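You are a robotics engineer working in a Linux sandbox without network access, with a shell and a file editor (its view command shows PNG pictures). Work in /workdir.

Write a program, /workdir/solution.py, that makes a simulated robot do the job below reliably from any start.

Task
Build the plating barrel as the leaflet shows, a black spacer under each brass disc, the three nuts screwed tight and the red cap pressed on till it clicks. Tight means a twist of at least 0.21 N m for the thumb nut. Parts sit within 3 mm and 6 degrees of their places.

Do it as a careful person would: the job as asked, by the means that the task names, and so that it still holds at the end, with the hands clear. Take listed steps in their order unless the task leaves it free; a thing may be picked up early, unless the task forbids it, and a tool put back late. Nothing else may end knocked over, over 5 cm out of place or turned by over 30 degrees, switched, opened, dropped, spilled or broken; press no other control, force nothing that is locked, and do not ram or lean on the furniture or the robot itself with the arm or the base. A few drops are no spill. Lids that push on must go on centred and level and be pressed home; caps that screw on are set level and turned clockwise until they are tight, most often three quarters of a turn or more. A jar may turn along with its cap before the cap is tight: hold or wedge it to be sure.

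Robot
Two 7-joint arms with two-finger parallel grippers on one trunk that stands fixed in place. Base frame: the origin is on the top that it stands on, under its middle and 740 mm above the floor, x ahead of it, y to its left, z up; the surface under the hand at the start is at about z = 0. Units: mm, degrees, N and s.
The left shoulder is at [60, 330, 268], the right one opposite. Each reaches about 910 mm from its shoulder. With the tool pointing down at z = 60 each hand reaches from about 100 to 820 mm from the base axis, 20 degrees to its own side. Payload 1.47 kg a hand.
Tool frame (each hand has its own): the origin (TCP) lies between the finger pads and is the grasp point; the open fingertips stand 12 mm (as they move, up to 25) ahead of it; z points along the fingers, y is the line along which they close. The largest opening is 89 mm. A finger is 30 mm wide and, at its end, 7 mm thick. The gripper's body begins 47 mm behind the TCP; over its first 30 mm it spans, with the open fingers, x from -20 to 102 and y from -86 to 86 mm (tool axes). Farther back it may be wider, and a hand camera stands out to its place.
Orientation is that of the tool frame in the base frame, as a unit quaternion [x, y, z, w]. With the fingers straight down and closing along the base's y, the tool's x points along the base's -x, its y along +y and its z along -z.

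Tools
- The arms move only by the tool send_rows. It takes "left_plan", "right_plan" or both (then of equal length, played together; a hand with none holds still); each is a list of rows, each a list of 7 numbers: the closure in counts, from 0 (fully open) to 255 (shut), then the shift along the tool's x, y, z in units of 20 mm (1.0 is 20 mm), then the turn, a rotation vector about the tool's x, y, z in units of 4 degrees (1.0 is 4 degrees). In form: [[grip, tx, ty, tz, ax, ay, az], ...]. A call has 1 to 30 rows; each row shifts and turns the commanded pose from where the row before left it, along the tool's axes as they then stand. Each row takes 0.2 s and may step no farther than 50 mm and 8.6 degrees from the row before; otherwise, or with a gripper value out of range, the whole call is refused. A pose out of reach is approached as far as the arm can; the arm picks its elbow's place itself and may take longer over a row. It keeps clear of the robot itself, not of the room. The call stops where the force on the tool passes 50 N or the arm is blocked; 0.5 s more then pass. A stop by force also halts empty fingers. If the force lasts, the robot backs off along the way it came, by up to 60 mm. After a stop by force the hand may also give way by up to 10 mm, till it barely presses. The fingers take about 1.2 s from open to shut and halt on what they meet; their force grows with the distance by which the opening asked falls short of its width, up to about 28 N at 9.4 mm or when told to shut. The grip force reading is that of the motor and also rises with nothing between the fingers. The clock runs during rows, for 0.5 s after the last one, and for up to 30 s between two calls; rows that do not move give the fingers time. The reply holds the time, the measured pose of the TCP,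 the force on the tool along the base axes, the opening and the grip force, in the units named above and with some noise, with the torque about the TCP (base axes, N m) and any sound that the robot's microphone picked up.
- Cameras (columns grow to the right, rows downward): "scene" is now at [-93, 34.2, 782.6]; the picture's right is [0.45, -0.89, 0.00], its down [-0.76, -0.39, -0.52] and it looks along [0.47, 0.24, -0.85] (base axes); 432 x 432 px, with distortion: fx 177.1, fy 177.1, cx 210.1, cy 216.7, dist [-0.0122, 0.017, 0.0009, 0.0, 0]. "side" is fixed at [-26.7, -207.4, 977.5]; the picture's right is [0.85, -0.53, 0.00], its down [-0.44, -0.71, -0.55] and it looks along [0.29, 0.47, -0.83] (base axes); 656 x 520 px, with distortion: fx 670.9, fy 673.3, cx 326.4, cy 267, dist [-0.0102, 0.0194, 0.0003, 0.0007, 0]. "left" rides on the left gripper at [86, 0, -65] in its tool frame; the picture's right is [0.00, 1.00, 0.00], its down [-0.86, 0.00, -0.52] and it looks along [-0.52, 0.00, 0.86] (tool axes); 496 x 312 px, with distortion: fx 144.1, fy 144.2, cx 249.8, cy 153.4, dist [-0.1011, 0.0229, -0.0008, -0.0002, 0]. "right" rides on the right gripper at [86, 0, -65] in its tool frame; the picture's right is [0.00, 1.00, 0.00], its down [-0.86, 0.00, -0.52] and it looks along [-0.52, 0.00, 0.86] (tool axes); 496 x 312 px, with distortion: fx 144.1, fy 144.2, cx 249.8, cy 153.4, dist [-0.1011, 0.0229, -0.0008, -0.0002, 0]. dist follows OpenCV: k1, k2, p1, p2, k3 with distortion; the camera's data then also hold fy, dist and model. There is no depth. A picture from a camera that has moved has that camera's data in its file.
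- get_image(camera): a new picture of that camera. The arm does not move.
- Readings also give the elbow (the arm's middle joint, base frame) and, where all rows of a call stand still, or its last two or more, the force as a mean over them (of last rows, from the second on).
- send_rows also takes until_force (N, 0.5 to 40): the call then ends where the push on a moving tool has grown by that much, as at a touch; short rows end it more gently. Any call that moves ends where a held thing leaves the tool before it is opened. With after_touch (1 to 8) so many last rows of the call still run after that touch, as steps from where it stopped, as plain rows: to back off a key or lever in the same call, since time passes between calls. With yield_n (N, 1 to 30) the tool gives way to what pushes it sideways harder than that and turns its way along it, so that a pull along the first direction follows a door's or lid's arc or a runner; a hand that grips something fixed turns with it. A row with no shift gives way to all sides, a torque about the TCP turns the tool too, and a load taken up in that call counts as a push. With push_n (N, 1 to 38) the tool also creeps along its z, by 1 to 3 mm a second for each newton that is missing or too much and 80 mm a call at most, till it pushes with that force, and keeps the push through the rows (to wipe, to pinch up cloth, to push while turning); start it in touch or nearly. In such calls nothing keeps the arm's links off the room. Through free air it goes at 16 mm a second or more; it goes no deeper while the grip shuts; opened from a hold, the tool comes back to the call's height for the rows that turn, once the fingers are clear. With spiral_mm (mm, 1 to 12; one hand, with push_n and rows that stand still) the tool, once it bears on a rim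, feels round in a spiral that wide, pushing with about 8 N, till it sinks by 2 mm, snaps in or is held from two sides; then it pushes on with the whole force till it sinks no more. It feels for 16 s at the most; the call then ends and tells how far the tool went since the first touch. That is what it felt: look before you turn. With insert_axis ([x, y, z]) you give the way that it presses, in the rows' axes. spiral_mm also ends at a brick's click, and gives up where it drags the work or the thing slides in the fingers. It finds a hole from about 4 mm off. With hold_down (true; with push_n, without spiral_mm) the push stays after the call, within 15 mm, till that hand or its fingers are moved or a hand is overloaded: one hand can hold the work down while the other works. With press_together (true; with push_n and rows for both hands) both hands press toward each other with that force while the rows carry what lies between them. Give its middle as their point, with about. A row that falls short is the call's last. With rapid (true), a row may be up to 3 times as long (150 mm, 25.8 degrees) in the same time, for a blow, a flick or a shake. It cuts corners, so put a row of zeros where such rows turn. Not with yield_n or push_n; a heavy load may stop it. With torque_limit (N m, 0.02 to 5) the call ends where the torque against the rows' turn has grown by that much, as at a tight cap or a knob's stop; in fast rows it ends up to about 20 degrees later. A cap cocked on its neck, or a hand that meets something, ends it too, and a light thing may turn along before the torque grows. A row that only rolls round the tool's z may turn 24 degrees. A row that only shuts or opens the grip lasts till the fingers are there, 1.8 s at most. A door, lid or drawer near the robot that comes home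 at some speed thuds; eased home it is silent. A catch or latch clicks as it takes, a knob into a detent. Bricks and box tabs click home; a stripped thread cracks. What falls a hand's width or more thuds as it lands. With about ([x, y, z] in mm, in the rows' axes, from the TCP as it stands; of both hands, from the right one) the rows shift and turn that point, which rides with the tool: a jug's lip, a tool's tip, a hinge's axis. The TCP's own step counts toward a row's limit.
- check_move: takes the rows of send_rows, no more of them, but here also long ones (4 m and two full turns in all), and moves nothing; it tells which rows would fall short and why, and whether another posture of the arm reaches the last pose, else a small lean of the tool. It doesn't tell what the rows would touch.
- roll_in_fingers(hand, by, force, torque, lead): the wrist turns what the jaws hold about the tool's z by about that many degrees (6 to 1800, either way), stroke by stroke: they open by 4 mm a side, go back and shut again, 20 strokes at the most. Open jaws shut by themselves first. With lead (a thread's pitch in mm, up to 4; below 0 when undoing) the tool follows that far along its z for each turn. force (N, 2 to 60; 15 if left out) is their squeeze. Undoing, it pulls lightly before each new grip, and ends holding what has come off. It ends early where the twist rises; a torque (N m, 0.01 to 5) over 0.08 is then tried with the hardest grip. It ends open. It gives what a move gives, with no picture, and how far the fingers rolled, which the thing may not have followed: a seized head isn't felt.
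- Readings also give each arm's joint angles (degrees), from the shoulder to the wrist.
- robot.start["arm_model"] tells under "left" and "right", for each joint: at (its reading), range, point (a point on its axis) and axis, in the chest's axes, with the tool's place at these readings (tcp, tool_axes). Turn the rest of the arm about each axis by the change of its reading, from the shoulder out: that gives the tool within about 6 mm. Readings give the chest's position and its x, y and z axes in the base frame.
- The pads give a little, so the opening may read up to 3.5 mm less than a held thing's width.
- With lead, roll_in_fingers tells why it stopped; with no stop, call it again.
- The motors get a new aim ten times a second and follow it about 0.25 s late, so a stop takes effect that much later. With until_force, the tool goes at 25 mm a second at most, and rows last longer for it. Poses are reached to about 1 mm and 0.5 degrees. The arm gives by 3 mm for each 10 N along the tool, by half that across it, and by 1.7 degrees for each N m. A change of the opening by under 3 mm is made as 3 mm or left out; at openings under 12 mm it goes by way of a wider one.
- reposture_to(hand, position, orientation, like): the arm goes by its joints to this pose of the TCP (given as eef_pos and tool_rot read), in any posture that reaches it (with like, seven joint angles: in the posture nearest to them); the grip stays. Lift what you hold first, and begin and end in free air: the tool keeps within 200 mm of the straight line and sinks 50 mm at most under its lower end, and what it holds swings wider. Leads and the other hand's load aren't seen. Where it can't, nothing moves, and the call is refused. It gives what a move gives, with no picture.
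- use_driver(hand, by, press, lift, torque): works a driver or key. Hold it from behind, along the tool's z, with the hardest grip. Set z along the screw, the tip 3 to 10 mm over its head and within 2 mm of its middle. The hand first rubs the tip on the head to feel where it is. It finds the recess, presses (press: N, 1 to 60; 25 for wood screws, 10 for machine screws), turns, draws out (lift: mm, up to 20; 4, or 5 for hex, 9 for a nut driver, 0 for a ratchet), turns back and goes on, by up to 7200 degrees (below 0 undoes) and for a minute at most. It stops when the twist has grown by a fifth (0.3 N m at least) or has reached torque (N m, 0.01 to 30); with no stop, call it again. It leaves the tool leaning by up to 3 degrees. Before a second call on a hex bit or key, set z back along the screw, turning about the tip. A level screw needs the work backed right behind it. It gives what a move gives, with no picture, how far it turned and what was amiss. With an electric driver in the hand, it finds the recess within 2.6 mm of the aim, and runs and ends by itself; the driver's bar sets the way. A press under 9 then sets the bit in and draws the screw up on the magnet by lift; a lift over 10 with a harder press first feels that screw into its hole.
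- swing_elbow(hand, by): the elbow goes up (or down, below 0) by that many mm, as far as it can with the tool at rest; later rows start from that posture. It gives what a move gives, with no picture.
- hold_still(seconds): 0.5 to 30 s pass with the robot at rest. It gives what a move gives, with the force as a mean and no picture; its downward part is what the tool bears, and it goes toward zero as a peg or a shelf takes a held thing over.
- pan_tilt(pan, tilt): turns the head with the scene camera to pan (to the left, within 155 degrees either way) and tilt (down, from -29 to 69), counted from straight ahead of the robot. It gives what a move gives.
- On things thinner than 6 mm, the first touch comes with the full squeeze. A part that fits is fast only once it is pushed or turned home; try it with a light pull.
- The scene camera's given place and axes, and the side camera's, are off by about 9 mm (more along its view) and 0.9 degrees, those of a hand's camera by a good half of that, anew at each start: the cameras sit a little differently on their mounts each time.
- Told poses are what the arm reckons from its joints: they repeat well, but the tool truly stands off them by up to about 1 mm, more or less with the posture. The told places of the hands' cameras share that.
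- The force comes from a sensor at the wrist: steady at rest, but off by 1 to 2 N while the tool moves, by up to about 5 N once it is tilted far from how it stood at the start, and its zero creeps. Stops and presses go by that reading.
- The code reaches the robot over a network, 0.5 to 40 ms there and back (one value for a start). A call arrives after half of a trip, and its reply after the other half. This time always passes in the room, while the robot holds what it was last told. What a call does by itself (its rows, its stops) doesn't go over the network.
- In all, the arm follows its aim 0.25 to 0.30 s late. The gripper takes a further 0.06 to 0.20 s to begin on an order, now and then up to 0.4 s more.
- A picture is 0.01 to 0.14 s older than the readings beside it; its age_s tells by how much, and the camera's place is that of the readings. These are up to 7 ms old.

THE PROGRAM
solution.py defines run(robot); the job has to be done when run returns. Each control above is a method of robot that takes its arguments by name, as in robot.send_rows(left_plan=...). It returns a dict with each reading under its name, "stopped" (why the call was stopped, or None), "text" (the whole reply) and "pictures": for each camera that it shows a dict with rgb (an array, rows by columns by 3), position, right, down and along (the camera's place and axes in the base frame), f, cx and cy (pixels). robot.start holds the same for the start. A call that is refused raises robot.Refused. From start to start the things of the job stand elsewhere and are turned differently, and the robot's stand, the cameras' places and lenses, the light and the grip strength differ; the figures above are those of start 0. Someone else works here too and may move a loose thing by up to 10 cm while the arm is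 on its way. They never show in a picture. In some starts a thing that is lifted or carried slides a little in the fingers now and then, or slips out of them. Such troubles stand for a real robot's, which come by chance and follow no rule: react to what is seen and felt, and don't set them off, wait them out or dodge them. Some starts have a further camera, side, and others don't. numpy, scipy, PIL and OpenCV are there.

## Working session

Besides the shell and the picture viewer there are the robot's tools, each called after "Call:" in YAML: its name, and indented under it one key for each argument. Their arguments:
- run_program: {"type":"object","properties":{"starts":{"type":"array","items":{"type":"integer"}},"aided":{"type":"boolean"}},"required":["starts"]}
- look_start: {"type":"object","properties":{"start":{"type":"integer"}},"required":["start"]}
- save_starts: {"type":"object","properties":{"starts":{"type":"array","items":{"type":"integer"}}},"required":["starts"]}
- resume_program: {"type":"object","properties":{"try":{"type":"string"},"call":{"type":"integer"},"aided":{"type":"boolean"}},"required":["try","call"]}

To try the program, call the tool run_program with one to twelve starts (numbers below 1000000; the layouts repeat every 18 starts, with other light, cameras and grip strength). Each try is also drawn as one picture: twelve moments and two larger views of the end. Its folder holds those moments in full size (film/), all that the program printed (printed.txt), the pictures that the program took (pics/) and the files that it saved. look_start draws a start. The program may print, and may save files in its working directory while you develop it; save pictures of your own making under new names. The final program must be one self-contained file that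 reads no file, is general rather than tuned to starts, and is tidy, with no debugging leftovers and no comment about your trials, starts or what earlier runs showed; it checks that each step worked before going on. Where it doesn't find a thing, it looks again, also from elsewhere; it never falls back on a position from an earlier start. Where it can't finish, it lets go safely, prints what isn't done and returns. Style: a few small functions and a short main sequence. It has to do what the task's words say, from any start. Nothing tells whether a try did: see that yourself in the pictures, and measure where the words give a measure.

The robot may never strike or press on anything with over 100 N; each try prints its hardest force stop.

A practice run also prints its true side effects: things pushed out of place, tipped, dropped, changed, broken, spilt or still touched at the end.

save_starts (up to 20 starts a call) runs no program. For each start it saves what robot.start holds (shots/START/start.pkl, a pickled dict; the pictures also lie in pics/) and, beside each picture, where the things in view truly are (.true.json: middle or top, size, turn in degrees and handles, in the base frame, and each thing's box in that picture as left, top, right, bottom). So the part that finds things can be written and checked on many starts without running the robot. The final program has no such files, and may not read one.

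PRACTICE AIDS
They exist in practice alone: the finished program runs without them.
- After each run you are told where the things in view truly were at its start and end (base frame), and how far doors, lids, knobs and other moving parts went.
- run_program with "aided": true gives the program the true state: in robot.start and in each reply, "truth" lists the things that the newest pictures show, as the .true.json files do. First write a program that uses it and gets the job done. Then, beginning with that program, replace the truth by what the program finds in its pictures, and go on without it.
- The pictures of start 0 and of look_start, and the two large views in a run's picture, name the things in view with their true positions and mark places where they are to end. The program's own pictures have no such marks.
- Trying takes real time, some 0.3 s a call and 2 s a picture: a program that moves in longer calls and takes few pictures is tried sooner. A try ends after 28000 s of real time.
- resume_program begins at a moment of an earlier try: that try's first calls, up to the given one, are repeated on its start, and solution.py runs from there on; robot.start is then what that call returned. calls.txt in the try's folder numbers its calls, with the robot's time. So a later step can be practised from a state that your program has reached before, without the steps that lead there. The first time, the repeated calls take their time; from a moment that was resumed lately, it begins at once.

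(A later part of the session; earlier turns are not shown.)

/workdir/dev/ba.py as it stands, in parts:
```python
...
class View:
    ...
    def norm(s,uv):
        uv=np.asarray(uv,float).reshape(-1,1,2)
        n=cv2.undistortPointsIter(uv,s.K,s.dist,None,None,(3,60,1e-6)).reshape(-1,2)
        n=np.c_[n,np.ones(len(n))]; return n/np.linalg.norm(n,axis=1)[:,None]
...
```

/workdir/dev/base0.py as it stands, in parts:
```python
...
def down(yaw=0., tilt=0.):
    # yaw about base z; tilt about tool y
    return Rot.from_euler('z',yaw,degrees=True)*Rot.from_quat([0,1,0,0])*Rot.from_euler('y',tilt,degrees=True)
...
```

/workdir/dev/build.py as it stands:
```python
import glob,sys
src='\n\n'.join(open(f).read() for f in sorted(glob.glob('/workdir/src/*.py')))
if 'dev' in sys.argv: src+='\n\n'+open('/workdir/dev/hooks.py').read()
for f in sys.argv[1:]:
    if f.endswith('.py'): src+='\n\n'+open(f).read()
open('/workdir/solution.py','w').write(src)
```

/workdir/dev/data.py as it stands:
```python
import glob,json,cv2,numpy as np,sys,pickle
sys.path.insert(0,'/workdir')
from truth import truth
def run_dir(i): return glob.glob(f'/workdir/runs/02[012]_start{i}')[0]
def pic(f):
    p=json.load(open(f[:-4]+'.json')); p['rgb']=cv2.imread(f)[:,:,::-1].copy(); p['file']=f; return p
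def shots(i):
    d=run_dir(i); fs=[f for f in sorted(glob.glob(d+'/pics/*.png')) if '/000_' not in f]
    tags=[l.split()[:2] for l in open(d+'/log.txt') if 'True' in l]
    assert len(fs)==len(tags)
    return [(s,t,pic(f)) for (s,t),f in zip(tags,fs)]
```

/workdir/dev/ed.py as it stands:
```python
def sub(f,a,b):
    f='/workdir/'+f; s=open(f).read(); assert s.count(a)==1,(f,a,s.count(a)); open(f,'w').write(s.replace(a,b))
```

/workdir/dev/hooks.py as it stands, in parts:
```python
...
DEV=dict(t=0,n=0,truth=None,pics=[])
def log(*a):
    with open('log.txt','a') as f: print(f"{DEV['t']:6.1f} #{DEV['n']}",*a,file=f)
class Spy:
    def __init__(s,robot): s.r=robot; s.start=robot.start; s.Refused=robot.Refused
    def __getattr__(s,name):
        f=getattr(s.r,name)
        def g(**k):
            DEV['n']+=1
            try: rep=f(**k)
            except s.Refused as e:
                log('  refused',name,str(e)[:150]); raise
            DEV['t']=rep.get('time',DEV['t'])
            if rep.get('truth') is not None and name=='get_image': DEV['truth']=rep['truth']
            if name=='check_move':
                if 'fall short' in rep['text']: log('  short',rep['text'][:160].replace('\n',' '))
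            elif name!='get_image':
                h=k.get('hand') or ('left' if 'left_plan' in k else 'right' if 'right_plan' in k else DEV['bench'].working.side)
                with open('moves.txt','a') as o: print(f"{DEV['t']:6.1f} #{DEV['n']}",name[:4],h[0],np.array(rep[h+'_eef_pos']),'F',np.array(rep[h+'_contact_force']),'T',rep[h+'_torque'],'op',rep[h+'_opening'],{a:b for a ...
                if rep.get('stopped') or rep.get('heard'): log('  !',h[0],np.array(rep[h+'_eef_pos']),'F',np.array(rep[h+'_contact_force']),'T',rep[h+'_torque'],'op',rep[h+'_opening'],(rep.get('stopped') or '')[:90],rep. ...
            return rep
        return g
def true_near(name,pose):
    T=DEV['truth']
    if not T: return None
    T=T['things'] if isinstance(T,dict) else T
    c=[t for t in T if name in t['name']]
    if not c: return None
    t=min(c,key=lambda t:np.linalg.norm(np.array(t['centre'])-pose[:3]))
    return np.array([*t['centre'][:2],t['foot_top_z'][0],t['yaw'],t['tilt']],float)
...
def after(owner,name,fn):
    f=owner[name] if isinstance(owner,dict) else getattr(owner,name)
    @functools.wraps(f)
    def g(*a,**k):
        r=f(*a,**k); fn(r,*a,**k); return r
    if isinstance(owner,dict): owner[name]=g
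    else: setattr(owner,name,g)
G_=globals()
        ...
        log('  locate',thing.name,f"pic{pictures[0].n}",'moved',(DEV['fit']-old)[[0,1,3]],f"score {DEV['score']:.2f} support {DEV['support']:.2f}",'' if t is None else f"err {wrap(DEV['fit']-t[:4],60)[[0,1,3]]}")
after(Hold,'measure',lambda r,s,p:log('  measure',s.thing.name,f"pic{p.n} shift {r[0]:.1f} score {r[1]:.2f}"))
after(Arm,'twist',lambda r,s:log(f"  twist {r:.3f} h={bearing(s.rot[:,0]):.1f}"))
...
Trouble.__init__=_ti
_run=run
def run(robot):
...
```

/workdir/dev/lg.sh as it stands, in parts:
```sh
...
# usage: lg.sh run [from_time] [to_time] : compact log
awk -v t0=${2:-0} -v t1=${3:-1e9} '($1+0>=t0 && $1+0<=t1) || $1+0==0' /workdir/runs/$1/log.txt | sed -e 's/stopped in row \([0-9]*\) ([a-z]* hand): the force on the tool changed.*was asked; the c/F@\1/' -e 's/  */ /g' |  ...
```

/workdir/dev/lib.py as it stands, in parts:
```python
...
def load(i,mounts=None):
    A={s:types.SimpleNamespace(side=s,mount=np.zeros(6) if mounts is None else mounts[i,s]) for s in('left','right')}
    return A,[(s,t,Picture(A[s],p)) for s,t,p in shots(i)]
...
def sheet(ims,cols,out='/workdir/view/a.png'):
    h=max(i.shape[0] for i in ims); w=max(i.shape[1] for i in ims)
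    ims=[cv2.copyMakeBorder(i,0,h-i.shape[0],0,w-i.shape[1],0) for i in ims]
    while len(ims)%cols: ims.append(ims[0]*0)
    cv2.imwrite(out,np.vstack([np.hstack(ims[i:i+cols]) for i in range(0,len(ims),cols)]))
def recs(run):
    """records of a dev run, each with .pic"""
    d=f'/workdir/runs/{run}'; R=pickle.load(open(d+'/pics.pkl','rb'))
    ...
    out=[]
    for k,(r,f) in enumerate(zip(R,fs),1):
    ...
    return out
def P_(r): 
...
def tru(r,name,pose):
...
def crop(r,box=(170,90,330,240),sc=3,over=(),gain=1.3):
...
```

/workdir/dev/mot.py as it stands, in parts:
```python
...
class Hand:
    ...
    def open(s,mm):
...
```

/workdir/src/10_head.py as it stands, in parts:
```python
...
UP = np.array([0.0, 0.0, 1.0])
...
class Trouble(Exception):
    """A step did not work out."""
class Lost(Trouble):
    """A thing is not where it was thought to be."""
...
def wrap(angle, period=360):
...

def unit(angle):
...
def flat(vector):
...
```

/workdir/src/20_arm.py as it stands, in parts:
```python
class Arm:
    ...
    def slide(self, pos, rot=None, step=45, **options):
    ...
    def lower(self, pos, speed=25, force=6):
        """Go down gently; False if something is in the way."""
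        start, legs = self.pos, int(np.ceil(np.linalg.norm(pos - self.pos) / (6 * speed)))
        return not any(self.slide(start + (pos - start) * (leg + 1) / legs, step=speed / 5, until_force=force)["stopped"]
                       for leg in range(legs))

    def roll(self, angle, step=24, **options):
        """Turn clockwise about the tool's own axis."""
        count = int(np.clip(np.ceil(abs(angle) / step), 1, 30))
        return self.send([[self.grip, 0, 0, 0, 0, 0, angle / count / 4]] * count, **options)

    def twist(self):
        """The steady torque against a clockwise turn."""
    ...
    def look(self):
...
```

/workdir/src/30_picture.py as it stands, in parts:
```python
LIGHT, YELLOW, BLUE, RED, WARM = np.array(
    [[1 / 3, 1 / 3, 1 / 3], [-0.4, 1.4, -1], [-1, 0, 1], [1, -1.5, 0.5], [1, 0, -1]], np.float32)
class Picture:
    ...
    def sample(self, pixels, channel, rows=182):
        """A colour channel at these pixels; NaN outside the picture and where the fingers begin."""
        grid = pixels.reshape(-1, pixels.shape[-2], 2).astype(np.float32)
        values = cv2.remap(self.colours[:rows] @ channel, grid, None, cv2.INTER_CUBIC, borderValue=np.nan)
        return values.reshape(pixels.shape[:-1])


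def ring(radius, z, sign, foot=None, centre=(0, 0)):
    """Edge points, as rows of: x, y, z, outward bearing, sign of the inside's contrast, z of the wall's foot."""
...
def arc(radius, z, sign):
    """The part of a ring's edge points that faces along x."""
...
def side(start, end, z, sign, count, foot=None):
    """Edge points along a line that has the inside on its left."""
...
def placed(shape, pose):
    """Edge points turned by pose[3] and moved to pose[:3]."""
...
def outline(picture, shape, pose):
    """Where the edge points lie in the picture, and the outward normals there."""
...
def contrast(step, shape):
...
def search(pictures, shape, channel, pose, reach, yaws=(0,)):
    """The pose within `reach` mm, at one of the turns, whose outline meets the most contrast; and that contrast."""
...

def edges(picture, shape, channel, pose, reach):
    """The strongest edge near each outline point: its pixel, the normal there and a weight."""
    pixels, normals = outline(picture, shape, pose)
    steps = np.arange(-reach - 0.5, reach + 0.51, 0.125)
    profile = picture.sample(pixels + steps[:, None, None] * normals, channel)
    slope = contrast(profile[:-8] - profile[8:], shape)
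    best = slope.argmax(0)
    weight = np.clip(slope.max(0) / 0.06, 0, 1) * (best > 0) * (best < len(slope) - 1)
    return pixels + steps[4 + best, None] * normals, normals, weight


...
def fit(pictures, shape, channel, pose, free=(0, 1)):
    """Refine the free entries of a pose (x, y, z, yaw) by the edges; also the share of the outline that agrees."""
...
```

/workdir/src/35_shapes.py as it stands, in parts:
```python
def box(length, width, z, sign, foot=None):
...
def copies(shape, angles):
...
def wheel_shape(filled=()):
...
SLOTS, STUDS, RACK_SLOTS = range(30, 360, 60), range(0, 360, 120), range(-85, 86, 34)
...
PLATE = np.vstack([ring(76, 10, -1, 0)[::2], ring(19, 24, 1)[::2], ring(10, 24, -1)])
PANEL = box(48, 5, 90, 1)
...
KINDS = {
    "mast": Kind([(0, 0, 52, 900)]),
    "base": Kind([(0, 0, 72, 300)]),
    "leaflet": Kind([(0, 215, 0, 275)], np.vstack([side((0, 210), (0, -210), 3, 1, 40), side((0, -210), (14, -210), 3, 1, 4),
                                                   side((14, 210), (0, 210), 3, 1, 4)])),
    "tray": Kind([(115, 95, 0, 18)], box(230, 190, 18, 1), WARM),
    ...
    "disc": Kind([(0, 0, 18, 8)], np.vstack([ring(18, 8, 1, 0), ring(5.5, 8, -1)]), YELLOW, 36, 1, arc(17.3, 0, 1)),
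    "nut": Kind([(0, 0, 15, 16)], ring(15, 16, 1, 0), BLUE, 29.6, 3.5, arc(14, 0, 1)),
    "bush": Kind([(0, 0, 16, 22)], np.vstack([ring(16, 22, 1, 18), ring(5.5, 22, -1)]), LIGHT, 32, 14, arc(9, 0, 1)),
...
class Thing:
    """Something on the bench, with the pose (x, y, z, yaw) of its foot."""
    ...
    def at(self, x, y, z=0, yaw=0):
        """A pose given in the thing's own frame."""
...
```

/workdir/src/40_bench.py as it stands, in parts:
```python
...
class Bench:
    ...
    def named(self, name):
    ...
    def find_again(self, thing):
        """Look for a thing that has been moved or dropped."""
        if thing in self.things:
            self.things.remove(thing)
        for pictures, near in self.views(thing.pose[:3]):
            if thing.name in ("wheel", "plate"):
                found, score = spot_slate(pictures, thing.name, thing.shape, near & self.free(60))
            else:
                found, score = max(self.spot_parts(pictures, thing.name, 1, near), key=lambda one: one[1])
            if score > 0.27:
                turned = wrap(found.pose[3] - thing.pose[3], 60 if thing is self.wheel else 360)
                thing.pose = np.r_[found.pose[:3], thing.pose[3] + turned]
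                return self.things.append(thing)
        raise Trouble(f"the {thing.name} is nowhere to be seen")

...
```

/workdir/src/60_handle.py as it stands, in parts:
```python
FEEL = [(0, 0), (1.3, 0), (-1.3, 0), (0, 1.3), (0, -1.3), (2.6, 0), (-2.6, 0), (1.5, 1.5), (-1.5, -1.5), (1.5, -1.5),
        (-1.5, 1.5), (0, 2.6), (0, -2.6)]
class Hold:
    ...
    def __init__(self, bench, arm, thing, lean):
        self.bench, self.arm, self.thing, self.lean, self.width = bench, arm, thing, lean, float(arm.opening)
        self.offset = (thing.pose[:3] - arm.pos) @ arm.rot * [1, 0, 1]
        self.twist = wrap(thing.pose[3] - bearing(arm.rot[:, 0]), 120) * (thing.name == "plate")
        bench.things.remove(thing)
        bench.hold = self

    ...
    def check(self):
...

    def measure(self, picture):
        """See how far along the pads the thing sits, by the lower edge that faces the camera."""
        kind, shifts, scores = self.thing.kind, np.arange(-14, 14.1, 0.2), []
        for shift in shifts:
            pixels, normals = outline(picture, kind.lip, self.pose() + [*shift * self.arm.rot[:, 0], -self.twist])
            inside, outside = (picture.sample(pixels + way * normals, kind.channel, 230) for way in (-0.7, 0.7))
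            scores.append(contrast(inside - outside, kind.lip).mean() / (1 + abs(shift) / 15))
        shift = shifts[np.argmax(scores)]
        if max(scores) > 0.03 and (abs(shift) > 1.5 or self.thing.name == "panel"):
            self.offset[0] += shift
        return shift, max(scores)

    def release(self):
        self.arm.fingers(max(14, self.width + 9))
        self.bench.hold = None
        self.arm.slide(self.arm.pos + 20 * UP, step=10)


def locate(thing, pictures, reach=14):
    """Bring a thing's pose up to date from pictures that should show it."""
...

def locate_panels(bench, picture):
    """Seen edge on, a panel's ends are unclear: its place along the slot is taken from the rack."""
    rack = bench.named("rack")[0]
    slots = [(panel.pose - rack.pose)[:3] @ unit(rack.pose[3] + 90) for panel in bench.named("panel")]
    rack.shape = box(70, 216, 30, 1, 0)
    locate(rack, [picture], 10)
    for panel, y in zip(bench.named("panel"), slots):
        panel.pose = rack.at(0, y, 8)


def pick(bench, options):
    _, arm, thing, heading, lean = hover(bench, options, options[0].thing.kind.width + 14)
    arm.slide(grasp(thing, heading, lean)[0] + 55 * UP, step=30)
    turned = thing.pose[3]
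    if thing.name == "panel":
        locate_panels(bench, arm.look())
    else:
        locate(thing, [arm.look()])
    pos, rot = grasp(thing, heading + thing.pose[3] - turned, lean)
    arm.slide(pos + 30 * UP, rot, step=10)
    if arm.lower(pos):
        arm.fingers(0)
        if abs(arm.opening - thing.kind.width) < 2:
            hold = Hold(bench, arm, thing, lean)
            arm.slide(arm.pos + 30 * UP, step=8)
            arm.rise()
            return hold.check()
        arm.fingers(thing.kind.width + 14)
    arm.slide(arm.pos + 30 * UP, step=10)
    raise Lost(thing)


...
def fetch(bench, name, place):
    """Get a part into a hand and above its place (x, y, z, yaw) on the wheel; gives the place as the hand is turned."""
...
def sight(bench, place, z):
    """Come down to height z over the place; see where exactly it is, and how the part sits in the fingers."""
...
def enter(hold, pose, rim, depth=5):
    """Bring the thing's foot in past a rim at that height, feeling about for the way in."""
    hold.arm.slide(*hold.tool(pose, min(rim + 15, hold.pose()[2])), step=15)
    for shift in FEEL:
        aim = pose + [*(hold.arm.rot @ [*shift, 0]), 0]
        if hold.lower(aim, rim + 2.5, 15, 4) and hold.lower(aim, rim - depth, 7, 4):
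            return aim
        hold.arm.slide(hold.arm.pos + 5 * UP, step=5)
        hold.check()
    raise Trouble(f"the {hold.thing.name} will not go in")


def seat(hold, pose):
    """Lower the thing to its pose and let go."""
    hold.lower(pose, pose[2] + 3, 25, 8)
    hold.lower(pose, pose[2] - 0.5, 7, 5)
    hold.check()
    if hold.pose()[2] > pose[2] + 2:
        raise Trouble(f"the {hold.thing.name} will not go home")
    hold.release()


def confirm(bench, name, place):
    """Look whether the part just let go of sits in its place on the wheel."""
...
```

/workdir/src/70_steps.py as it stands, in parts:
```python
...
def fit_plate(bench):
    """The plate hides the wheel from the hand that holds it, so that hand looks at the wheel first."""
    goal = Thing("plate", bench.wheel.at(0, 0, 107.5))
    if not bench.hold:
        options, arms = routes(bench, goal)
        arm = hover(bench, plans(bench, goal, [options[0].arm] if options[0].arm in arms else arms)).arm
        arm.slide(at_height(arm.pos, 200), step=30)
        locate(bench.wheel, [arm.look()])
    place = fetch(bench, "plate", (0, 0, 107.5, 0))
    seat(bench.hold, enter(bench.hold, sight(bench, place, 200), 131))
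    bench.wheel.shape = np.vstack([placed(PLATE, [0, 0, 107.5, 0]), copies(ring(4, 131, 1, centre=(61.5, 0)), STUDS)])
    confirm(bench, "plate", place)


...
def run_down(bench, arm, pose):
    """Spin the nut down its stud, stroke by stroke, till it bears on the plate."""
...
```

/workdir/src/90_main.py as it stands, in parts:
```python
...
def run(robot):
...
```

```bash
cd /workdir/dev && cat > t24.py <<'E'
from lib import *
FOOT=side((24,-2),(24,2),22,1,3)
def along(picture,shape,channel,pose,way,reach):
    shifts,scores=np.arange(-reach,reach+.1,.2),[]
    for shift in shifts:
        pixels,normals=outline(picture,shape,pose+[*shift*way,0])
        inside,outside=(picture.sample(pixels+w*normals,channel,230) for w in(-.7,.7))
        scores.append(contrast(inside-outside,shape).mean())
    return shifts[np.argmax(scores)],max(scores)
ims=[]
for run in('023_start5','023_start13','024_start5','024_start13','024_start2','024_start7'):
    first=None
    for r in recs(run):
        if 'pick' not in r.tag or r.hold or abs(r.pos[2]-164)>3: continue
        th=[Thing(*x) for x in r.things]; rack=[t for t in th if t.name=='rack'][0]
        if first is None: first=rack.pose.copy()
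        p=P_(r); ys=[(t.pose-rack.pose)[:3]@unit(rack.pose[3]+90) for t in th if t.name=='panel' and t.pose[2]==8]
        if run[-1]!='2': rack.pose=first.copy()
        back=180*(r.rot[:,0]@unit(rack.pose[3])<0)
        one=np.vstack([side((-12,-2.5),(20,-2.5),90,1,4),side((20,2.5),(-12,2.5),90,1,4)])
        row=lambda one:np.vstack([placed(one,[0,y,8,back]) for y in ys])
        sh=row(one); pose=rack.pose
        pose=pose+[*along(p,sh,LIGHT,pose,r.rot[:,1],8)[0]*r.rot[:,1],0]
        s,sc=along(p,row(FOOT),LIGHT,pose,r.rot[:,0],8); pose=pose+[*s*r.rot[:,0],0]
        sh=np.vstack([sh]+[row(FOOT)]*3)
        p1=pose
        pose,su=fit([p],sh,LIGHT,pose,(0,1,3)); rack.pose=pose
        q=min([rack.at(0,y,8) for y in ys],key=lambda q:flat(q-np.r_[r.pos,0])); t=tru(r,'panel',q)
        print(run,r.k,len(ys),f"s {s:.1f} sc {sc:.2f} su {su:.2f}",((q[:3]-t[:3])@r.rot)[:2],f"{wrap(q[3]-t[3],180):.1f}",((pose-p1)[:3]@r.rot)[:2])
        if r.k in(49,47): ims.append(crop(r,(150,90,350,190),4,[(sh,pose)]))
sheet(ims,2)
E
python3 t24.py
```

```text
023_start5 49 6 s -1.6 sc 0.07 su 0.71 [ 0.22 -0.17] -0.5 [ 0.26 -0.18]
023_start13 49 6 s -3.6 sc 0.07 su 0.82 [-3.4  -0.92] -0.3 [0.28 0.19]
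024_start5 43 6 s -8.0 sc 0.03 su 0.61 [-7.68 -0.74] -0.7 [-0.34 -0.15]
024_start5 46 5 s -2.0 sc 0.04 su 0.82 [-2.24 -0.64] -0.8 [-0.47 -0.04]
024_start5 49 4 s -4.0 sc 0.04 su 0.70 [-2.31  0.21] 0.4 [1.56 0.21]
024_start5 52 3 s -2.4 sc 0.08 su 0.83 [-2.34  0.34] 0.2 [-0.08 -0.06]
024_start5 66 2 s 0.2 sc 0.07 su 0.67 [0.33 0.22] 0.2 [-0.1   0.22]
024_start5 69 2 s -7.0 sc 0.05 su 0.51 [-6.98 -0.16] -1.0 [-1.41 -0.17]
024_start13 47 6 s -5.6 sc 0.05 su 0.61 [-3.94 -0.29] -0.1 [1.81 0.22]
024_start13 50 5 s -2.6 sc 0.06 su 0.77 [-4.99 -0.76] 1.0 [-1.9   0.31]
024_start13 53 4 s -2.6 sc 0.13 su 0.82 [-0.34 -0.4 ] -1.4 [ 0.11 -0.1 ]
024_start13 56 3 s -7.6 sc 0.06 su 0.85 [-9.24 -0.59] 2.2 [-2.44  0.72]
024_start13 59 2 s -7.2 sc 0.07 su 0.87 [-7.86 -1.22] -0.3 [-0.85  0.24]
024_start13 62 1 s -6.2 sc 0.10 su 1.00 [-7.67 -0.7 ] 0.7 [-2.4  0.4]
024_start2 49 6 s -2.0 sc 0.05 su 0.67 [-0.24  0.26] -0.0 [-0.22 -0.14]
024_start2 52 5 s 3.2 sc 0.05 su 0.69 [-0.52  0.06] 1.1 [ 0.18 -0.36]
024_start2 55 4 s -0.6 sc 0.04 su 0.47 [-0.86 -0.04] 1.8 [ 0.43 -0.19]
024_start2 58 3 s -0.2 sc 0.06 su 0.76 [0.63 0.95] 4.1 [3.16 0.15]
024_start7 47 6 s -8.0 sc 0.02 su 0.54 [-10.3  -0. ] 0.4 [-1.25  0.3 ]
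024_start7 50 5 s -8.0 sc 0.02 su 0.58 [-9.16 -0.42] 0.2 [-1.4   0.09]
024_start7 53 4 s -1.4 sc 0.04 su 0.75 [-0.8   0.35] -0.7 [ 0.29 -0.08]
024_start7 56 3 s 8.0 sc 0.03 su 0.71 [7.25 0.31] 1.5 [-1.08  0.14]
024_start7 59 2 s -1.8 sc 0.06 su 0.76 [-1.97  0.13] -0.2 [0.38 0.02]
```

View /workdir/view/a.png

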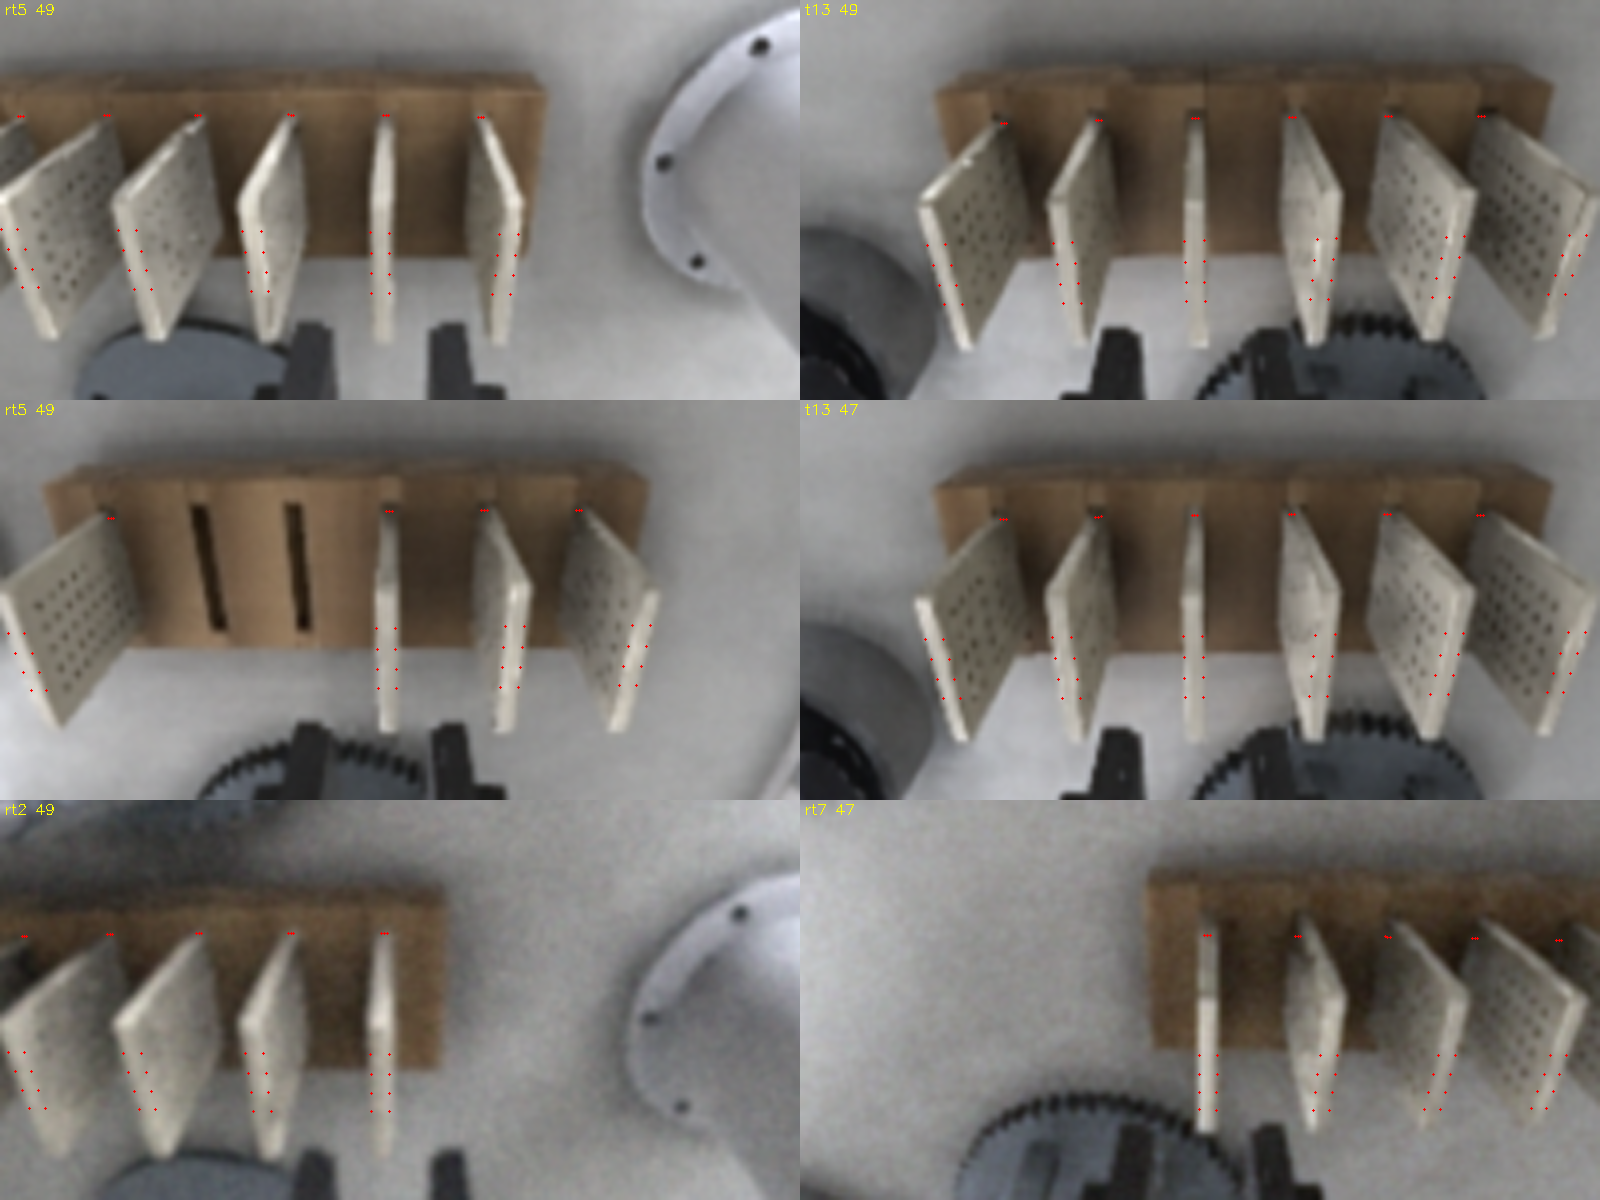

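```bash
cd /workdir/dev && cat > t25.py <<'E'
from lib import *
import copy
res={}
for run in('023_start5','023_start13','024_start5','024_start13','024_start2','024_start7'):
    first=None
    for r in recs(run):
        if 'pick' not in r.tag or r.hold or abs(r.pos[2]-164)>3: continue
        th=[Thing(*x) for x in r.things]; rack=[t for t in th if t.name=='rack'][0]
        if first is None: first=rack.pose.copy()
        p=P_(r); ys=[(t.pose-rack.pose)[:3]@unit(rack.pose[3]+90) for t in th if t.name=='panel' and t.pose[2]==8]
        o=f"{run[-4:]} {r.k} {len(ys)}"
        for tag,power in(('lin',0),('half',.5),('ratio',1)):
            q=copy.copy(p); q.colours=p.colours/(p.colours@LIGHT)[...,None]**power
            sh=box(70,216,30,1,0)
            pose,sc=search([q],sh,WARM,first,10,(-4,-2,0,2,4)); pose,su=fit([q],sh,WARM,pose,(0,1,3)); rack.pose=pose
            a=min([rack.at(0,y,8) for y in ys],key=lambda q:flat(q-np.r_[r.pos,0])); t=tru(r,'panel',a); e=((a[:3]-t[:3])@r.rot)[:2]
            o+=f" | {su:.2f} {e[0]:5.1f} {e[1]:5.1f} {wrap(a[3]-t[3],180):5.1f}"
        print(o)
E
python3 t25.py
```

```text
art5 49 6 | 0.56  -1.2   0.4  -0.3 | 0.57  -1.5  -0.1  -0.4 | 0.56  -1.6  -0.3  -0.4
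rt13 49 6 | 0.43  -1.9  -1.0  -0.2 | 0.49  -1.8  -0.9  -0.5 | 0.49  -1.6  -0.7  -0.6
art5 43 6 | 0.49  -0.3  -1.0  -0.3 | 0.53  -0.0  -0.7  -0.0 | 0.63   0.2  -0.2   0.1
art5 46 5 | 0.50  -0.7  -1.2  -0.3 | 0.62  -0.4  -1.1  -0.3 | 0.72  -0.1  -0.4  -0.3
art5 49 4 | 0.57  -0.5   1.2  -0.4 | 0.63  -0.6   0.7  -0.5 | 0.63  -0.6   0.5  -0.6
art5 52 3 | 0.65  -0.8   0.9  -0.4 | 0.72  -0.6   0.6  -0.4 | 0.80  -0.4   0.4  -0.5
art5 66 2 | 0.71  -0.4   0.4  -0.2 | 0.80  -0.4   0.3  -0.3 | 0.78  -0.3   0.2  -0.2
art5 69 2 | 0.63  -0.2   0.3  -0.2 | 0.77  -0.0   0.7  -0.2 | 0.86   0.2   1.0  -0.2
rt13 47 6 | 0.42  -2.0  -1.3  -0.3 | 0.47  -2.0  -1.0  -0.4 | 0.51  -2.0  -0.6  -0.5
rt13 50 5 | 0.48  -1.5  -1.4  -0.2 | 0.48  -1.8  -1.3  -0.2 | 0.55  -1.8  -1.0  -0.3
rt13 53 4 | 0.52  -1.3  -0.7  -0.5 | 0.64  -1.1  -0.3  -0.5 | 0.71  -0.8   0.1  -0.6
rt13 56 3 | 0.64  -1.7  -2.3  -0.3 | 0.55  -1.9  -2.1  -0.3 | 0.45  -1.8  -1.6  -0.5
rt13 59 2 | 0.67  -1.2  -2.2  -0.3 | 0.64  -1.1  -0.7  -0.5 | 0.65  -1.1  -1.1  -0.6
rt13 62 1 | 0.68  -1.3  -0.6  -0.3 | 0.65  -1.7  -0.9  -0.6 | 0.76  -1.7  -1.4  -0.6
art2 49 6 | 0.28  -1.3   0.6   4.2 | 0.38  -2.1  -0.9  -0.1 | 0.45  -2.3  -1.2  -0.2
art2 52 5 | 0.43  -0.9   0.5   1.3 | 0.46  -0.6  -0.1   1.3 | 0.51  -0.4  -0.4   1.4
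art2 55 4 | 0.51  -0.4   0.9   1.5 | 0.55  -0.4   0.3   1.6 | 0.46  -0.4   0.0   1.6
art2 58 3 | 0.54  -1.1   1.0   0.8 | 0.52  -1.3   0.7   1.2 | 0.53  -1.3   0.3   1.6
art7 47 6 | 0.48  -1.9   0.3  -0.2 | 0.45  -1.9   0.8  -0.3 | 0.50  -3.4   1.0   0.3
art7 50 5 | 0.56  -1.1  -0.6   0.1 | 0.63  -0.9  -0.0   0.0 | 0.58  -0.5   0.2  -0.1
art7 53 4 | 0.57  -1.0   0.4   0.2 | 0.58  -1.1   0.6   0.2 | 0.59  -1.3   0.9   0.3
art7 56 3 | 0.62  -1.0  -0.3   0.5 | 0.71  -0.8   0.1   0.5 | 0.74  -0.7   0.2   0.5
art7 59 2 | 0.65  -1.7   0.6   0.1 | 0.64  -1.5   0.6   0.2 | 0.62  -1.2   0.8   0.6
```

```bash
cd /workdir && for s in 5 13 2 7; do grep -E "inhand|measure" runs/024_start$s/log.txt | sed -e 's/\[/ /;s/\]/ /' | awk '/inhand/{x=$6;z=$8;t=$10} /measure/{printf "%s %s(%s,%s)%s  ",substr($4,1,3),$7,x,z,$9}'; echo; done; grep -h "locate" runs/024*/log.txt | sed 's/.*locate \([a-z]*\).*score \([0-9.]*\) support \([0-9.]*\).*/\1 \2 \3/' | awk '{if(!($1 in a)||$2<a[$1])a[$1]=$2; if(!($1 in b)||$3<b[$1])b[$1]=$3; n[$1]++} END{for(k in a)print k,n[k],"min score",a[k],"min support",b[k]}'; grep -h "hover" runs/024*/log.txt | grep -v "lean=0"
```

```text
rod 0.2(0.8,1.)0.09  rod -0.0(-0.2,0.3)0.09  spa -0.0(0.4,-0.4)0.47  dis 0.4(1.,-0.4)0.09  spa -0.6(-0.3,-0.6)0.42  dis -0.0(0.3,0.3)0.09  spa -0.2(0.1,-0.6)0.43  dis -0.0(0.1,0.2)0.09  pan 0.2(0.2,-0.3)0.29  pan 0.4(0.4,-0.3)0.39  pan 1.0(0.3,0.5)0.35  pan 0.4(0.8,0.7)0.38  
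rod -0.0(1.,0.6)0.10  rod -0.0(0.4,-0.1)0.09  spa -0.0(0.3,0.6)0.37  dis 0.6(0.8,0.5)0.10  spa -0.6(0.1,0.5)0.33  dis -0.0(0.3,0.5)0.11  spa -0.0(0.9,0.2)0.36  dis -0.0(0.8,-0.5)0.11  pan 0.6(0.8,-0.)0.38  pan 0.8(1.4,-0.4)0.25  pan 0.6(1.1,0.5)0.30  pan 0.4(1.1,0.7)0.41  pan 1.4(1.3,0.5)0.22  pan 0.6(1.,-0.4)0.23  pla -0.4(-0.6,0.5)0.15  nut -4.8(-0.6,0.5)0.09  
rod -0.0(0.4,0.1)0.09  rod -0.0(0.4,0.)0.10  spa 0.6(1.6,-0.)0.27  dis 0.2(0.9,-0.2)0.08  spa -1.2(-0.1,0.3)0.25  dis 1.0(1.6,0.5)0.08  spa -0.2(0.5,0.4)0.36  dis -0.0(0.1,0.1)0.09  pan 2.2(1.2,0.3)0.22  pan 0.6(0.9,0.6)0.39  pan 1.0(0.4,-0.)0.25  
rod 0.4(0.6,0.8)0.10  rod -0.0(0.4,0.6)0.10  spa 0.4(0.6,-0.3)0.46  dis 0.4(1.,-0.4)0.10  spa -0.8(-0.3,0.4)0.45  dis 2.0(2.1,0.1)0.09  spa -0.0(1.5,-0.1)0.44  dis -0.4(0.,0.7)0.10  pan 0.2(1.1,0.)0.33  pan -0.0(1.3,0.)0.27  pan 0.6(1.8,-0.2)0.31  pan 0.4(0.3,-0.3)0.33  pan 1.6(0.4,5.6)0.34  
spacer 13 min score 0.32 min support 0.25
rod 4 min score 0.36 min support 0.53
nut 1 min score 0.84 min support 0.46
wheel 98 min score 0.36 min support 0.38
plate 1 min score 0.53 min support 0.59
disc 16 min score 0.37 min support 0.38
rack 21 min score 0.19 min support 0.28
 239.5 #166 hover disc l [164 238   0] h=-90 lean=20 cost=1.8
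 253.2 #175 hover disc l [115 114   0] h=-75 lean=20 cost=1.3
 324.0 #231 hover disc l [88 32  0] h=0 lean=35 cost=3.3
 339.8 #240 hover disc l [100  69   0] h=-45 lean=35 cost=2.7
```

```bash
cd /workdir && sed -n '1,3p;356,371p' runs/024_start5/calls.txt | cut -c1-200; tail -3 runs/024_start13/calls.txt | cut -c1-200; grep -n "sweep\|Lost" dev/hooks.py | cut -c1-80
```

```text
1 2.1 s reposture_to
2 4.7 s reposture_to
3 8.1 s reposture_to
356 482.8 s reposture_to
357 484.4 s reposture_to
358 485.2 s send_rows
359 487.3 s reposture_to
360 488.7 s reposture_to
361 489.5 s send_rows
362 491.2 s reposture_to
363 491.2 s check_move
364 492.8 s send_rows
365 492.8 s get_image
366 494.1 s send_rows
367 495.0 s send_rows
368 496.2 s send_rows
369 497.3 s send_rows
370 498.7 s send_rows
371 500.1 s send_rows
471 608.9 s send_rows
472 611.6 s reposture_to
473 613.1 s reposture_to
68:after(G_,'sweep',lambda r,*a:log('  sweep',np.array(r)))
```

```bash
cd /workdir/dev && python3 - <<'E'
from ed import sub
sub('src/20_arm.py','''        """Go down gently; False if something is in the way."""
        start, legs = self.pos, int(np.ceil(np.linalg.norm(pos - self.pos) / (6 * speed)))
        return not any(self.slide(start + (pos - start) * (leg + 1) / legs, step=speed / 5, until_force=force)["stopped"]
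                       for leg in range(legs))
''','''        """Go down gently; False if something is in the way."""
        for _ in range(6):
            way = pos - self.pos
            if self.slide(self.pos + way * min(1, 6 * speed / np.linalg.norm(way)), step=speed / 5, until_force=force)["stopped"]:
                return False
            if self.pos[2] < pos[2] + 2:
                return True
        raise Trouble(f"the {self.side} arm does not get down far enough")
''')
sub('src/30_picture.py','''        values = cv2.remap(self.colours[:rows] @ channel, grid, None, cv2.INTER_CUBIC, borderValue=np.nan)
        return values.reshape(pixels.shape[:-1])
''','''        image = self.colours[:rows] @ channel
        if channel is WARM:  # wooden things are told by their hue, even in shadow
            image /= np.sqrt(self.colours[:rows] @ LIGHT)
        return cv2.remap(image, grid, None, cv2.INTER_CUBIC, borderValue=np.nan).reshape(pixels.shape[:-1])
''')
sub('src/30_picture.py','''def edges(picture''','''def scan(picture, shape, channel, pose, way, reach):
    """How far along a direction the outline meets the most contrast, the nearer the likelier; and that contrast."""
    shifts, scores = np.arange(-reach, reach + 0.1, 0.2), []
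    for shift in shifts:
        pixels, normals = outline(picture, shape, pose + [*shift * way, 0])
        inside, outside = (picture.sample(pixels + half * normals, channel, 230) for half in (-0.7, 0.7))
        scores.append(contrast(inside - outside, shape).mean() / (1 + abs(shift) / 15))
    return shifts[np.argmax(scores)], max(scores)


def edges(picture''')
sub('src/35_shapes.py','BLUE, 29.6, 3.5, arc(14, 0, 1))','BLUE, 29.6, 3.5, np.vstack([arc(13.5, 5, 1), ring(4, 15, -1)]))')
s=open('../src/60_handle.py').read()
a=s.index('    def measure('); b=s.index('    def release(')
s=s[:a]+'''    def measure(self, picture):
        """See how the thing sits. The camera tells it only across its line of sight; if low, it has likely slid down."""
        kind, lip = self.thing.kind, self.offset + self.thing.kind.lip[:, :3].mean(0) * [1, 0, -1]
        self.sight_line = (lip - CAMERA) / (lip - CAMERA)[2]
        shift, score = scan(picture, kind.lip, kind.channel, self.pose() - [0, 0, 0, self.twist], self.arm.rot[:, 0], 14)
        if score > 0.03 and (abs(shift) > 1.5 or self.thing.name == "panel"):
            self.offset[0] += shift
            if 1.5 < shift < -10 * self.sight_line[0]:
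                self.offset -= self.sight_line * shift / self.sight_line[0]

    def touches(self, z):
        """The thing's foot has met something at this height: that settles where on the line of sight it is."""
        if 1.5 < abs(self.pose()[2] - z) < 12:
            self.offset += self.sight_line * (self.pose()[2] - z)

'''+s[b:]
s=s.replace('''        bench.things.remove(thing)
        bench.hold = self''','''        self.sight_line = UP
        bench.things.remove(thing)
        bench.hold = self''')
s=s.replace('FEEL = [','CAMERA = np.array([86, 0, -65])\nFEEL = [')
a=s.index('def locate_panels('); b=s.index('def pick(')
s=s[:a]+'''def locate_panel(bench, panel, picture):
    """Seen edge on, a panel's ends are unclear: its place along the slot is taken from the rack."""
    rack = bench.named("rack")[0]
    slots = [(other.pose - rack.pose)[:3] @ unit(rack.pose[3] + 90) for other in bench.named("panel")]
    rack.shape = box(70, 216, 30, 1, 0)
    locate(rack, [picture], 10)
    for other, y in zip(bench.named("panel"), slots):
        other.pose = rack.at(0, RACK_SLOTS[np.argmin(abs(y - RACK_SLOTS))], 8)
    shift, score = scan(picture, PANEL, LIGHT, panel.pose, unit(panel.pose[3] + 90), 4)
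    if score < 0.04:
        raise Lost(panel)
    panel.pose = panel.at(0, shift)


'''+s[b:]
s=s.replace('locate_panels(bench, arm.look())','locate_panel(bench, thing, arm.look())')
s=s.replace('''        hold.arm.slide(hold.arm.pos + 5 * UP, step=5)
        hold.check()
''','''        hold.check()
        hold.touches(rim)
        hold.arm.slide(hold.arm.pos + 5 * UP, step=5)
''')
s=s.replace('''    hold.lower(pose, pose[2] + 3, 25, 8)
    hold.lower(pose, pose[2] - 0.5, 7, 5)
    hold.check()
    if hold.pose()[2] > pose[2] + 2:''','''    if hold.lower(pose, pose[2] + 4, 25, 8):
        hold.lower(pose, pose[2] - 0.5, 7, 5)
    hold.check()
    if hold.pose()[2] > pose[2] + play:''').replace('def seat(hold, pose):','def seat(hold, pose, play=10):')
open('../src/60_handle.py','w').write(s)
sub('src/40_bench.py','''            if thing.name in ("wheel", "plate"):
''','''            if thing.name in ("rod", "panel"):
                found, score = thing, search(pictures[:3], thing.shape, thing.kind.channel, thing.pose, 3)[1]
            elif thing.name in ("wheel", "plate"):
''')
sub('src/70_steps.py','sight(bench, place, 200), 131))','sight(bench, place, 200), 131), 4)')
sub('dev/hooks.py',"log('  refused',name,str(e)[:150]); raise","DEV['n']-=1; log('  refused',name,str(e)[:150]); raise")
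sub('dev/hooks.py','''after(Hold,'measure',lambda r,s,p:log('  measure',s.thing.name,f"pic{p.n} shift {r[0]:.1f} score {r[1]:.2f}"))''','''after(G_,'scan',lambda r,p,*a:log('  scan',f"pic{p.n} shift {r[0]:.1f} score {r[1]:.2f}"))
after(Hold,'measure',lambda r,s,p:log('  offset',s.thing.name,s.offset))
after(Hold,'touches',lambda r,s,z:log('  touches',s.offset))''')
sub('dev/hooks.py',"(rep.get('stopped') or '')[:90],rep.get('heard') or '')","rep.get('heard') or '',short(rep))")
sub('dev/hooks.py',"(rep.get('stopped') or '')[:100],rep.get('heard') or '',file=o)","rep.get('heard') or '',short(rep),file=o)")
sub('dev/hooks.py',"if rep.get('stopped') or rep.get('heard'):","if short(rep) or rep.get('heard'):")
sub('dev/hooks.py',"class Spy:","""def short(rep):
    s=rep.get('stopped') or ''
    s='FORCE' if 'as much as was asked' in s else 'LEFT' if 'left the tool' in s else 'TORQUE' if 'torque grew' in s else s[:120]
    return s+' '.join(l[:200] for l in rep['text'].split('\\n') if 'short' in l and not l.startswith('stopped'))
class Spy:""")
s=open('hooks.py').read()
s=s[:s.index('_run=run')]+'''RESUME=None
_persist=persist
def persist(bench,step,*details):
    DEV['step']=DEV.get('step',-1)+1
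    if RESUME:
        if DEV['step']==0: restore(bench,*RESUME)
        if DEV['step']<RESUME[1]: return
        if DEV['step']>RESUME[2]: raise Trouble('dev stop')
    elif DEV['step']==0: pickle.dump({k:bench.arms[0].robot.start[k] for k in('arm_model','chest position')},open('model.pkl','wb'))
    log('STEP',DEV['step'],step.__name__,*details)
    if DEV['step']: pickle.dump(dict(things=[(t.name,t.pose,t.shape) for t in bench.things],mounts=[a.mount for a in bench.arms],grips=[a.grip for a in bench.arms],working=bench.arms.index(bench.working)),open(f"step{DEV['step']}.pkl",'wb'))
    return _persist(bench,step,*details)
def restore(bench,run,step,last):
    S=pickle.load(open(f'/workdir/runs/{run}/step{step}.pkl','rb')); bench.things=[]
    for name,pose,shape in S['things']: t=Thing(name,pose); t.shape=shape; bench.things.append(t)
    bench.wheel=bench.named('wheel')[0]; bench.working=bench.arms[S['working']]
    for a,m,g in zip(bench.arms,S['mounts'],S['grips']): a.mount,a.grip=m,g
_run=run
def run(robot):
    if RESUME:
        M=pickle.load(open(f'/workdir/runs/{RESUME[0]}/model.pkl','rb')); robot.start.update(M); pickle.dump(M,open('model.pkl','wb'))
    try: _run(Spy(robot))
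    except Exception: log(traceback.format_exc()); print(traceback.format_exc()[-600:])
    log('end cpu',time.process_time())
'''
open('hooks.py','w').write(s)
s=open('build.py').read()
s=s.replace("for f in sys.argv[1:]:\n","for f in sys.argv[1:]:\n    if f.startswith('resume='):\n        r=f[7:].split(':'); src+=f\"\\nRESUME=({r[0]!r},{r[1]},{r[2] if len(r)>2 else 99})\\n\"\n        print([l for l in open(f'/workdir/runs/{r[0]}/log.txt') if f' STEP {r[1]} ' in l])\n")
open('build.py','w').write(s)
E
cat > t26.py <<'E'
from lib import *
for run,k,step in(('024_start13',68,15),('024_start5',68,12)):
    R=recs(run); r=R[k-1]; print(r.file,r.tag); i=int(run.split('start')[1])
    m={x.side:x.mount for x in R}; st=pickle.load(open(f'/workdir/shots/{i}/start.pkl','rb'))
    pickle.dump({k:st[k] for k in('arm_model','chest position')},open(f'/workdir/runs/{run}/model.pkl','wb'))
    shape=np.vstack([placed(PLATE, [0, 0, 107.5, 0]), copies(ring(4, 131, 1, centre=(61.5, 0)), STUDS)]) if step==15 else wheel_shape(SLOTS[:4])
    th=[(n,p,shape if n=='wheel' else KINDS[n].shape) for n,p in R[k].things if not(n=='panel' and p[0]<100)]
    if step==12: th.append(('panel',np.array([331.5,329.3,8,90]),PANEL))
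    print([(n,p) for n,p,_ in th if n in('panel','nut')])
    pickle.dump(dict(things=th,mounts=[m['left'],m['right']],grips=[120,120],working=int(r.side=='right')),open(f'/workdir/runs/{run}/step{step}.pkl','wb'))
E
python3 t26.py; cd ..; python3 dev/build.py dev resume=024_start13:15:15
```

```text
/workdir/runs/024_start13/pics/456_left.png ['g', 'confirm']
[('nut', array([ 352., -504.,   18.,    0.])), ('nut', array([ 290., -502.,   18.,    0.])), ('nut', array([ 228., -498.,   18.,    0.]))]
/workdir/runs/024_start5/pics/393_left.png ['g', 'confirm']
[('panel', array([195.42, 330.32,   8.  ,  89.77])), ('nut', array([ 448., -188.,    0.,    0.])), ('nut', array([ 464., -138.,    0.,    0.])), ('nut', array([ 142., -168.,    0.,    0.])), ('panel', array([331.5, 329.3,   8. ,  90. ]))]
[]
```

```bash
cd /workdir && grep -n " 540.1 s" runs/024_start13/calls.txt; grep " 478.3 s" runs/024_start5/calls.txt; cat > dev/x1.py <<'E'
def fit_nut(bench, angle):
    place = fetch(bench, "nut", (*61.5 * unit(angle)[:2], 117.5, 0))
    hold = bench.hold
    pose = enter(hold, sight(bench, place, 215), 131, 4)
    hold.lower(pose, 120, 7, 3)
    run_down(bench, hold.arm, pose)
    for _ in range(22):
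        hold.arm.roll(3)
        hold.arm.twist()
        if _%2==0: hold.arm.look(); log('   wheel',true_near('wheel',bench.wheel.pose))
    hold.release()
    confirm(bench, "nut", place)
E
python3 dev/build.py dev resume=024_start13:15:15 dev/x1.py
```

```text
412:412 540.1 s send_rows
413:413 540.1 s get_image
352 478.3 s send_rows
353 478.3 s get_image
[]
```

Call:
resume_program:
  try: "024_start13"
  call: 413
  aided: true

```text
start 13: the program ran to its end; ended at 754 s after 168 calls; force stops 0; side effects: none; picture: runs/025_start13/film.png
truly, at the start (base frame, mm): barrel gear wheel middle [211.0, -166.0, 65.0], turned 89.0 degrees; punched panel middle [136.0, 39.0, 53.0], turned -110.0 degrees; punched panel middle [168.0, 27.0, 53.0], turned -110.0 degrees; punched panel middle [200.0, 16.0, 53.0], turned -110.0 degrees; punched panel middle [232.0, 4.0, 53.0], turned -110.0 degrees; punched panel middle [264.0, -8.0, 53.0], turned -110.0 degrees; punched panel middle [296.0, -19.0, 53.0], turned -110.0 degrees; contact rod middle [360.0, -334.0, 74.0], turned -92.0 degrees; spacer middle [407.0, -62.0, 8.0], turned 72.0 degrees; contact disc middle [145.0, -489.0, 4.0], turned 87.0 degrees; spacer middle [361.0, -119.0, 8.0], turned 10.0 degrees; contact disc middle [433.0, -330.0, 4.0], turned -6.0 degrees; spacer middle [396.0, -176.0, 8.0], turned 130.0 degrees; contact disc middle [363.0, -243.0, 4.0], turned 14.0 degrees; end plate middle [465.0, 174.0, 12.0], turned -179.0 degrees; bearing bush middle [427.0, -113.0, 11.0], turned 113.0 degrees
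truly, at the end (base frame, mm): barrel gear wheel middle [195.0, -183.0, 65.0], turned 66.0 degrees; punched panel middle [202.0, -235.0, 61.0], turned -174.0 degrees; punched panel middle [153.0, -214.0, 61.0], turned 126.0 degrees; punched panel middle [147.0, -162.0, 61.0], turned -114.0 degrees; punched panel middle [243.0, -203.0, 61.0], turned -113.0 degrees; punched panel middle [237.0, -152.0, 61.0], turned 126.0 degrees; punched panel middle [190.0, -131.0, 61.0], turned -174.0 degrees; contact rod middle [195.0, -183.0, 82.0], turned -68.0 degrees; spacer middle [196.0, -183.0, 86.0], turned 18.0 degrees; contact disc middle [196.0, -183.0, 98.0], turned 153.0 degrees; spacer middle [195.0, -183.0, 62.0], turned 13.0 degrees; contact disc middle [196.0, -183.0, 74.0], turned 1.0 degrees; spacer middle [196.0, -183.0, 38.0], turned 124.0 degrees; contact disc middle [196.0, -183.0, 50.0], turned 9.0 degrees; end plate middle [196.0, -183.0, 119.0], turned 67.0 degrees; bearing bush middle [427.0, -113.0, 11.0], turned 113.0 degrees
Stopped because dev stop. Not done: nut 2, nut 3, bush, cap.
```

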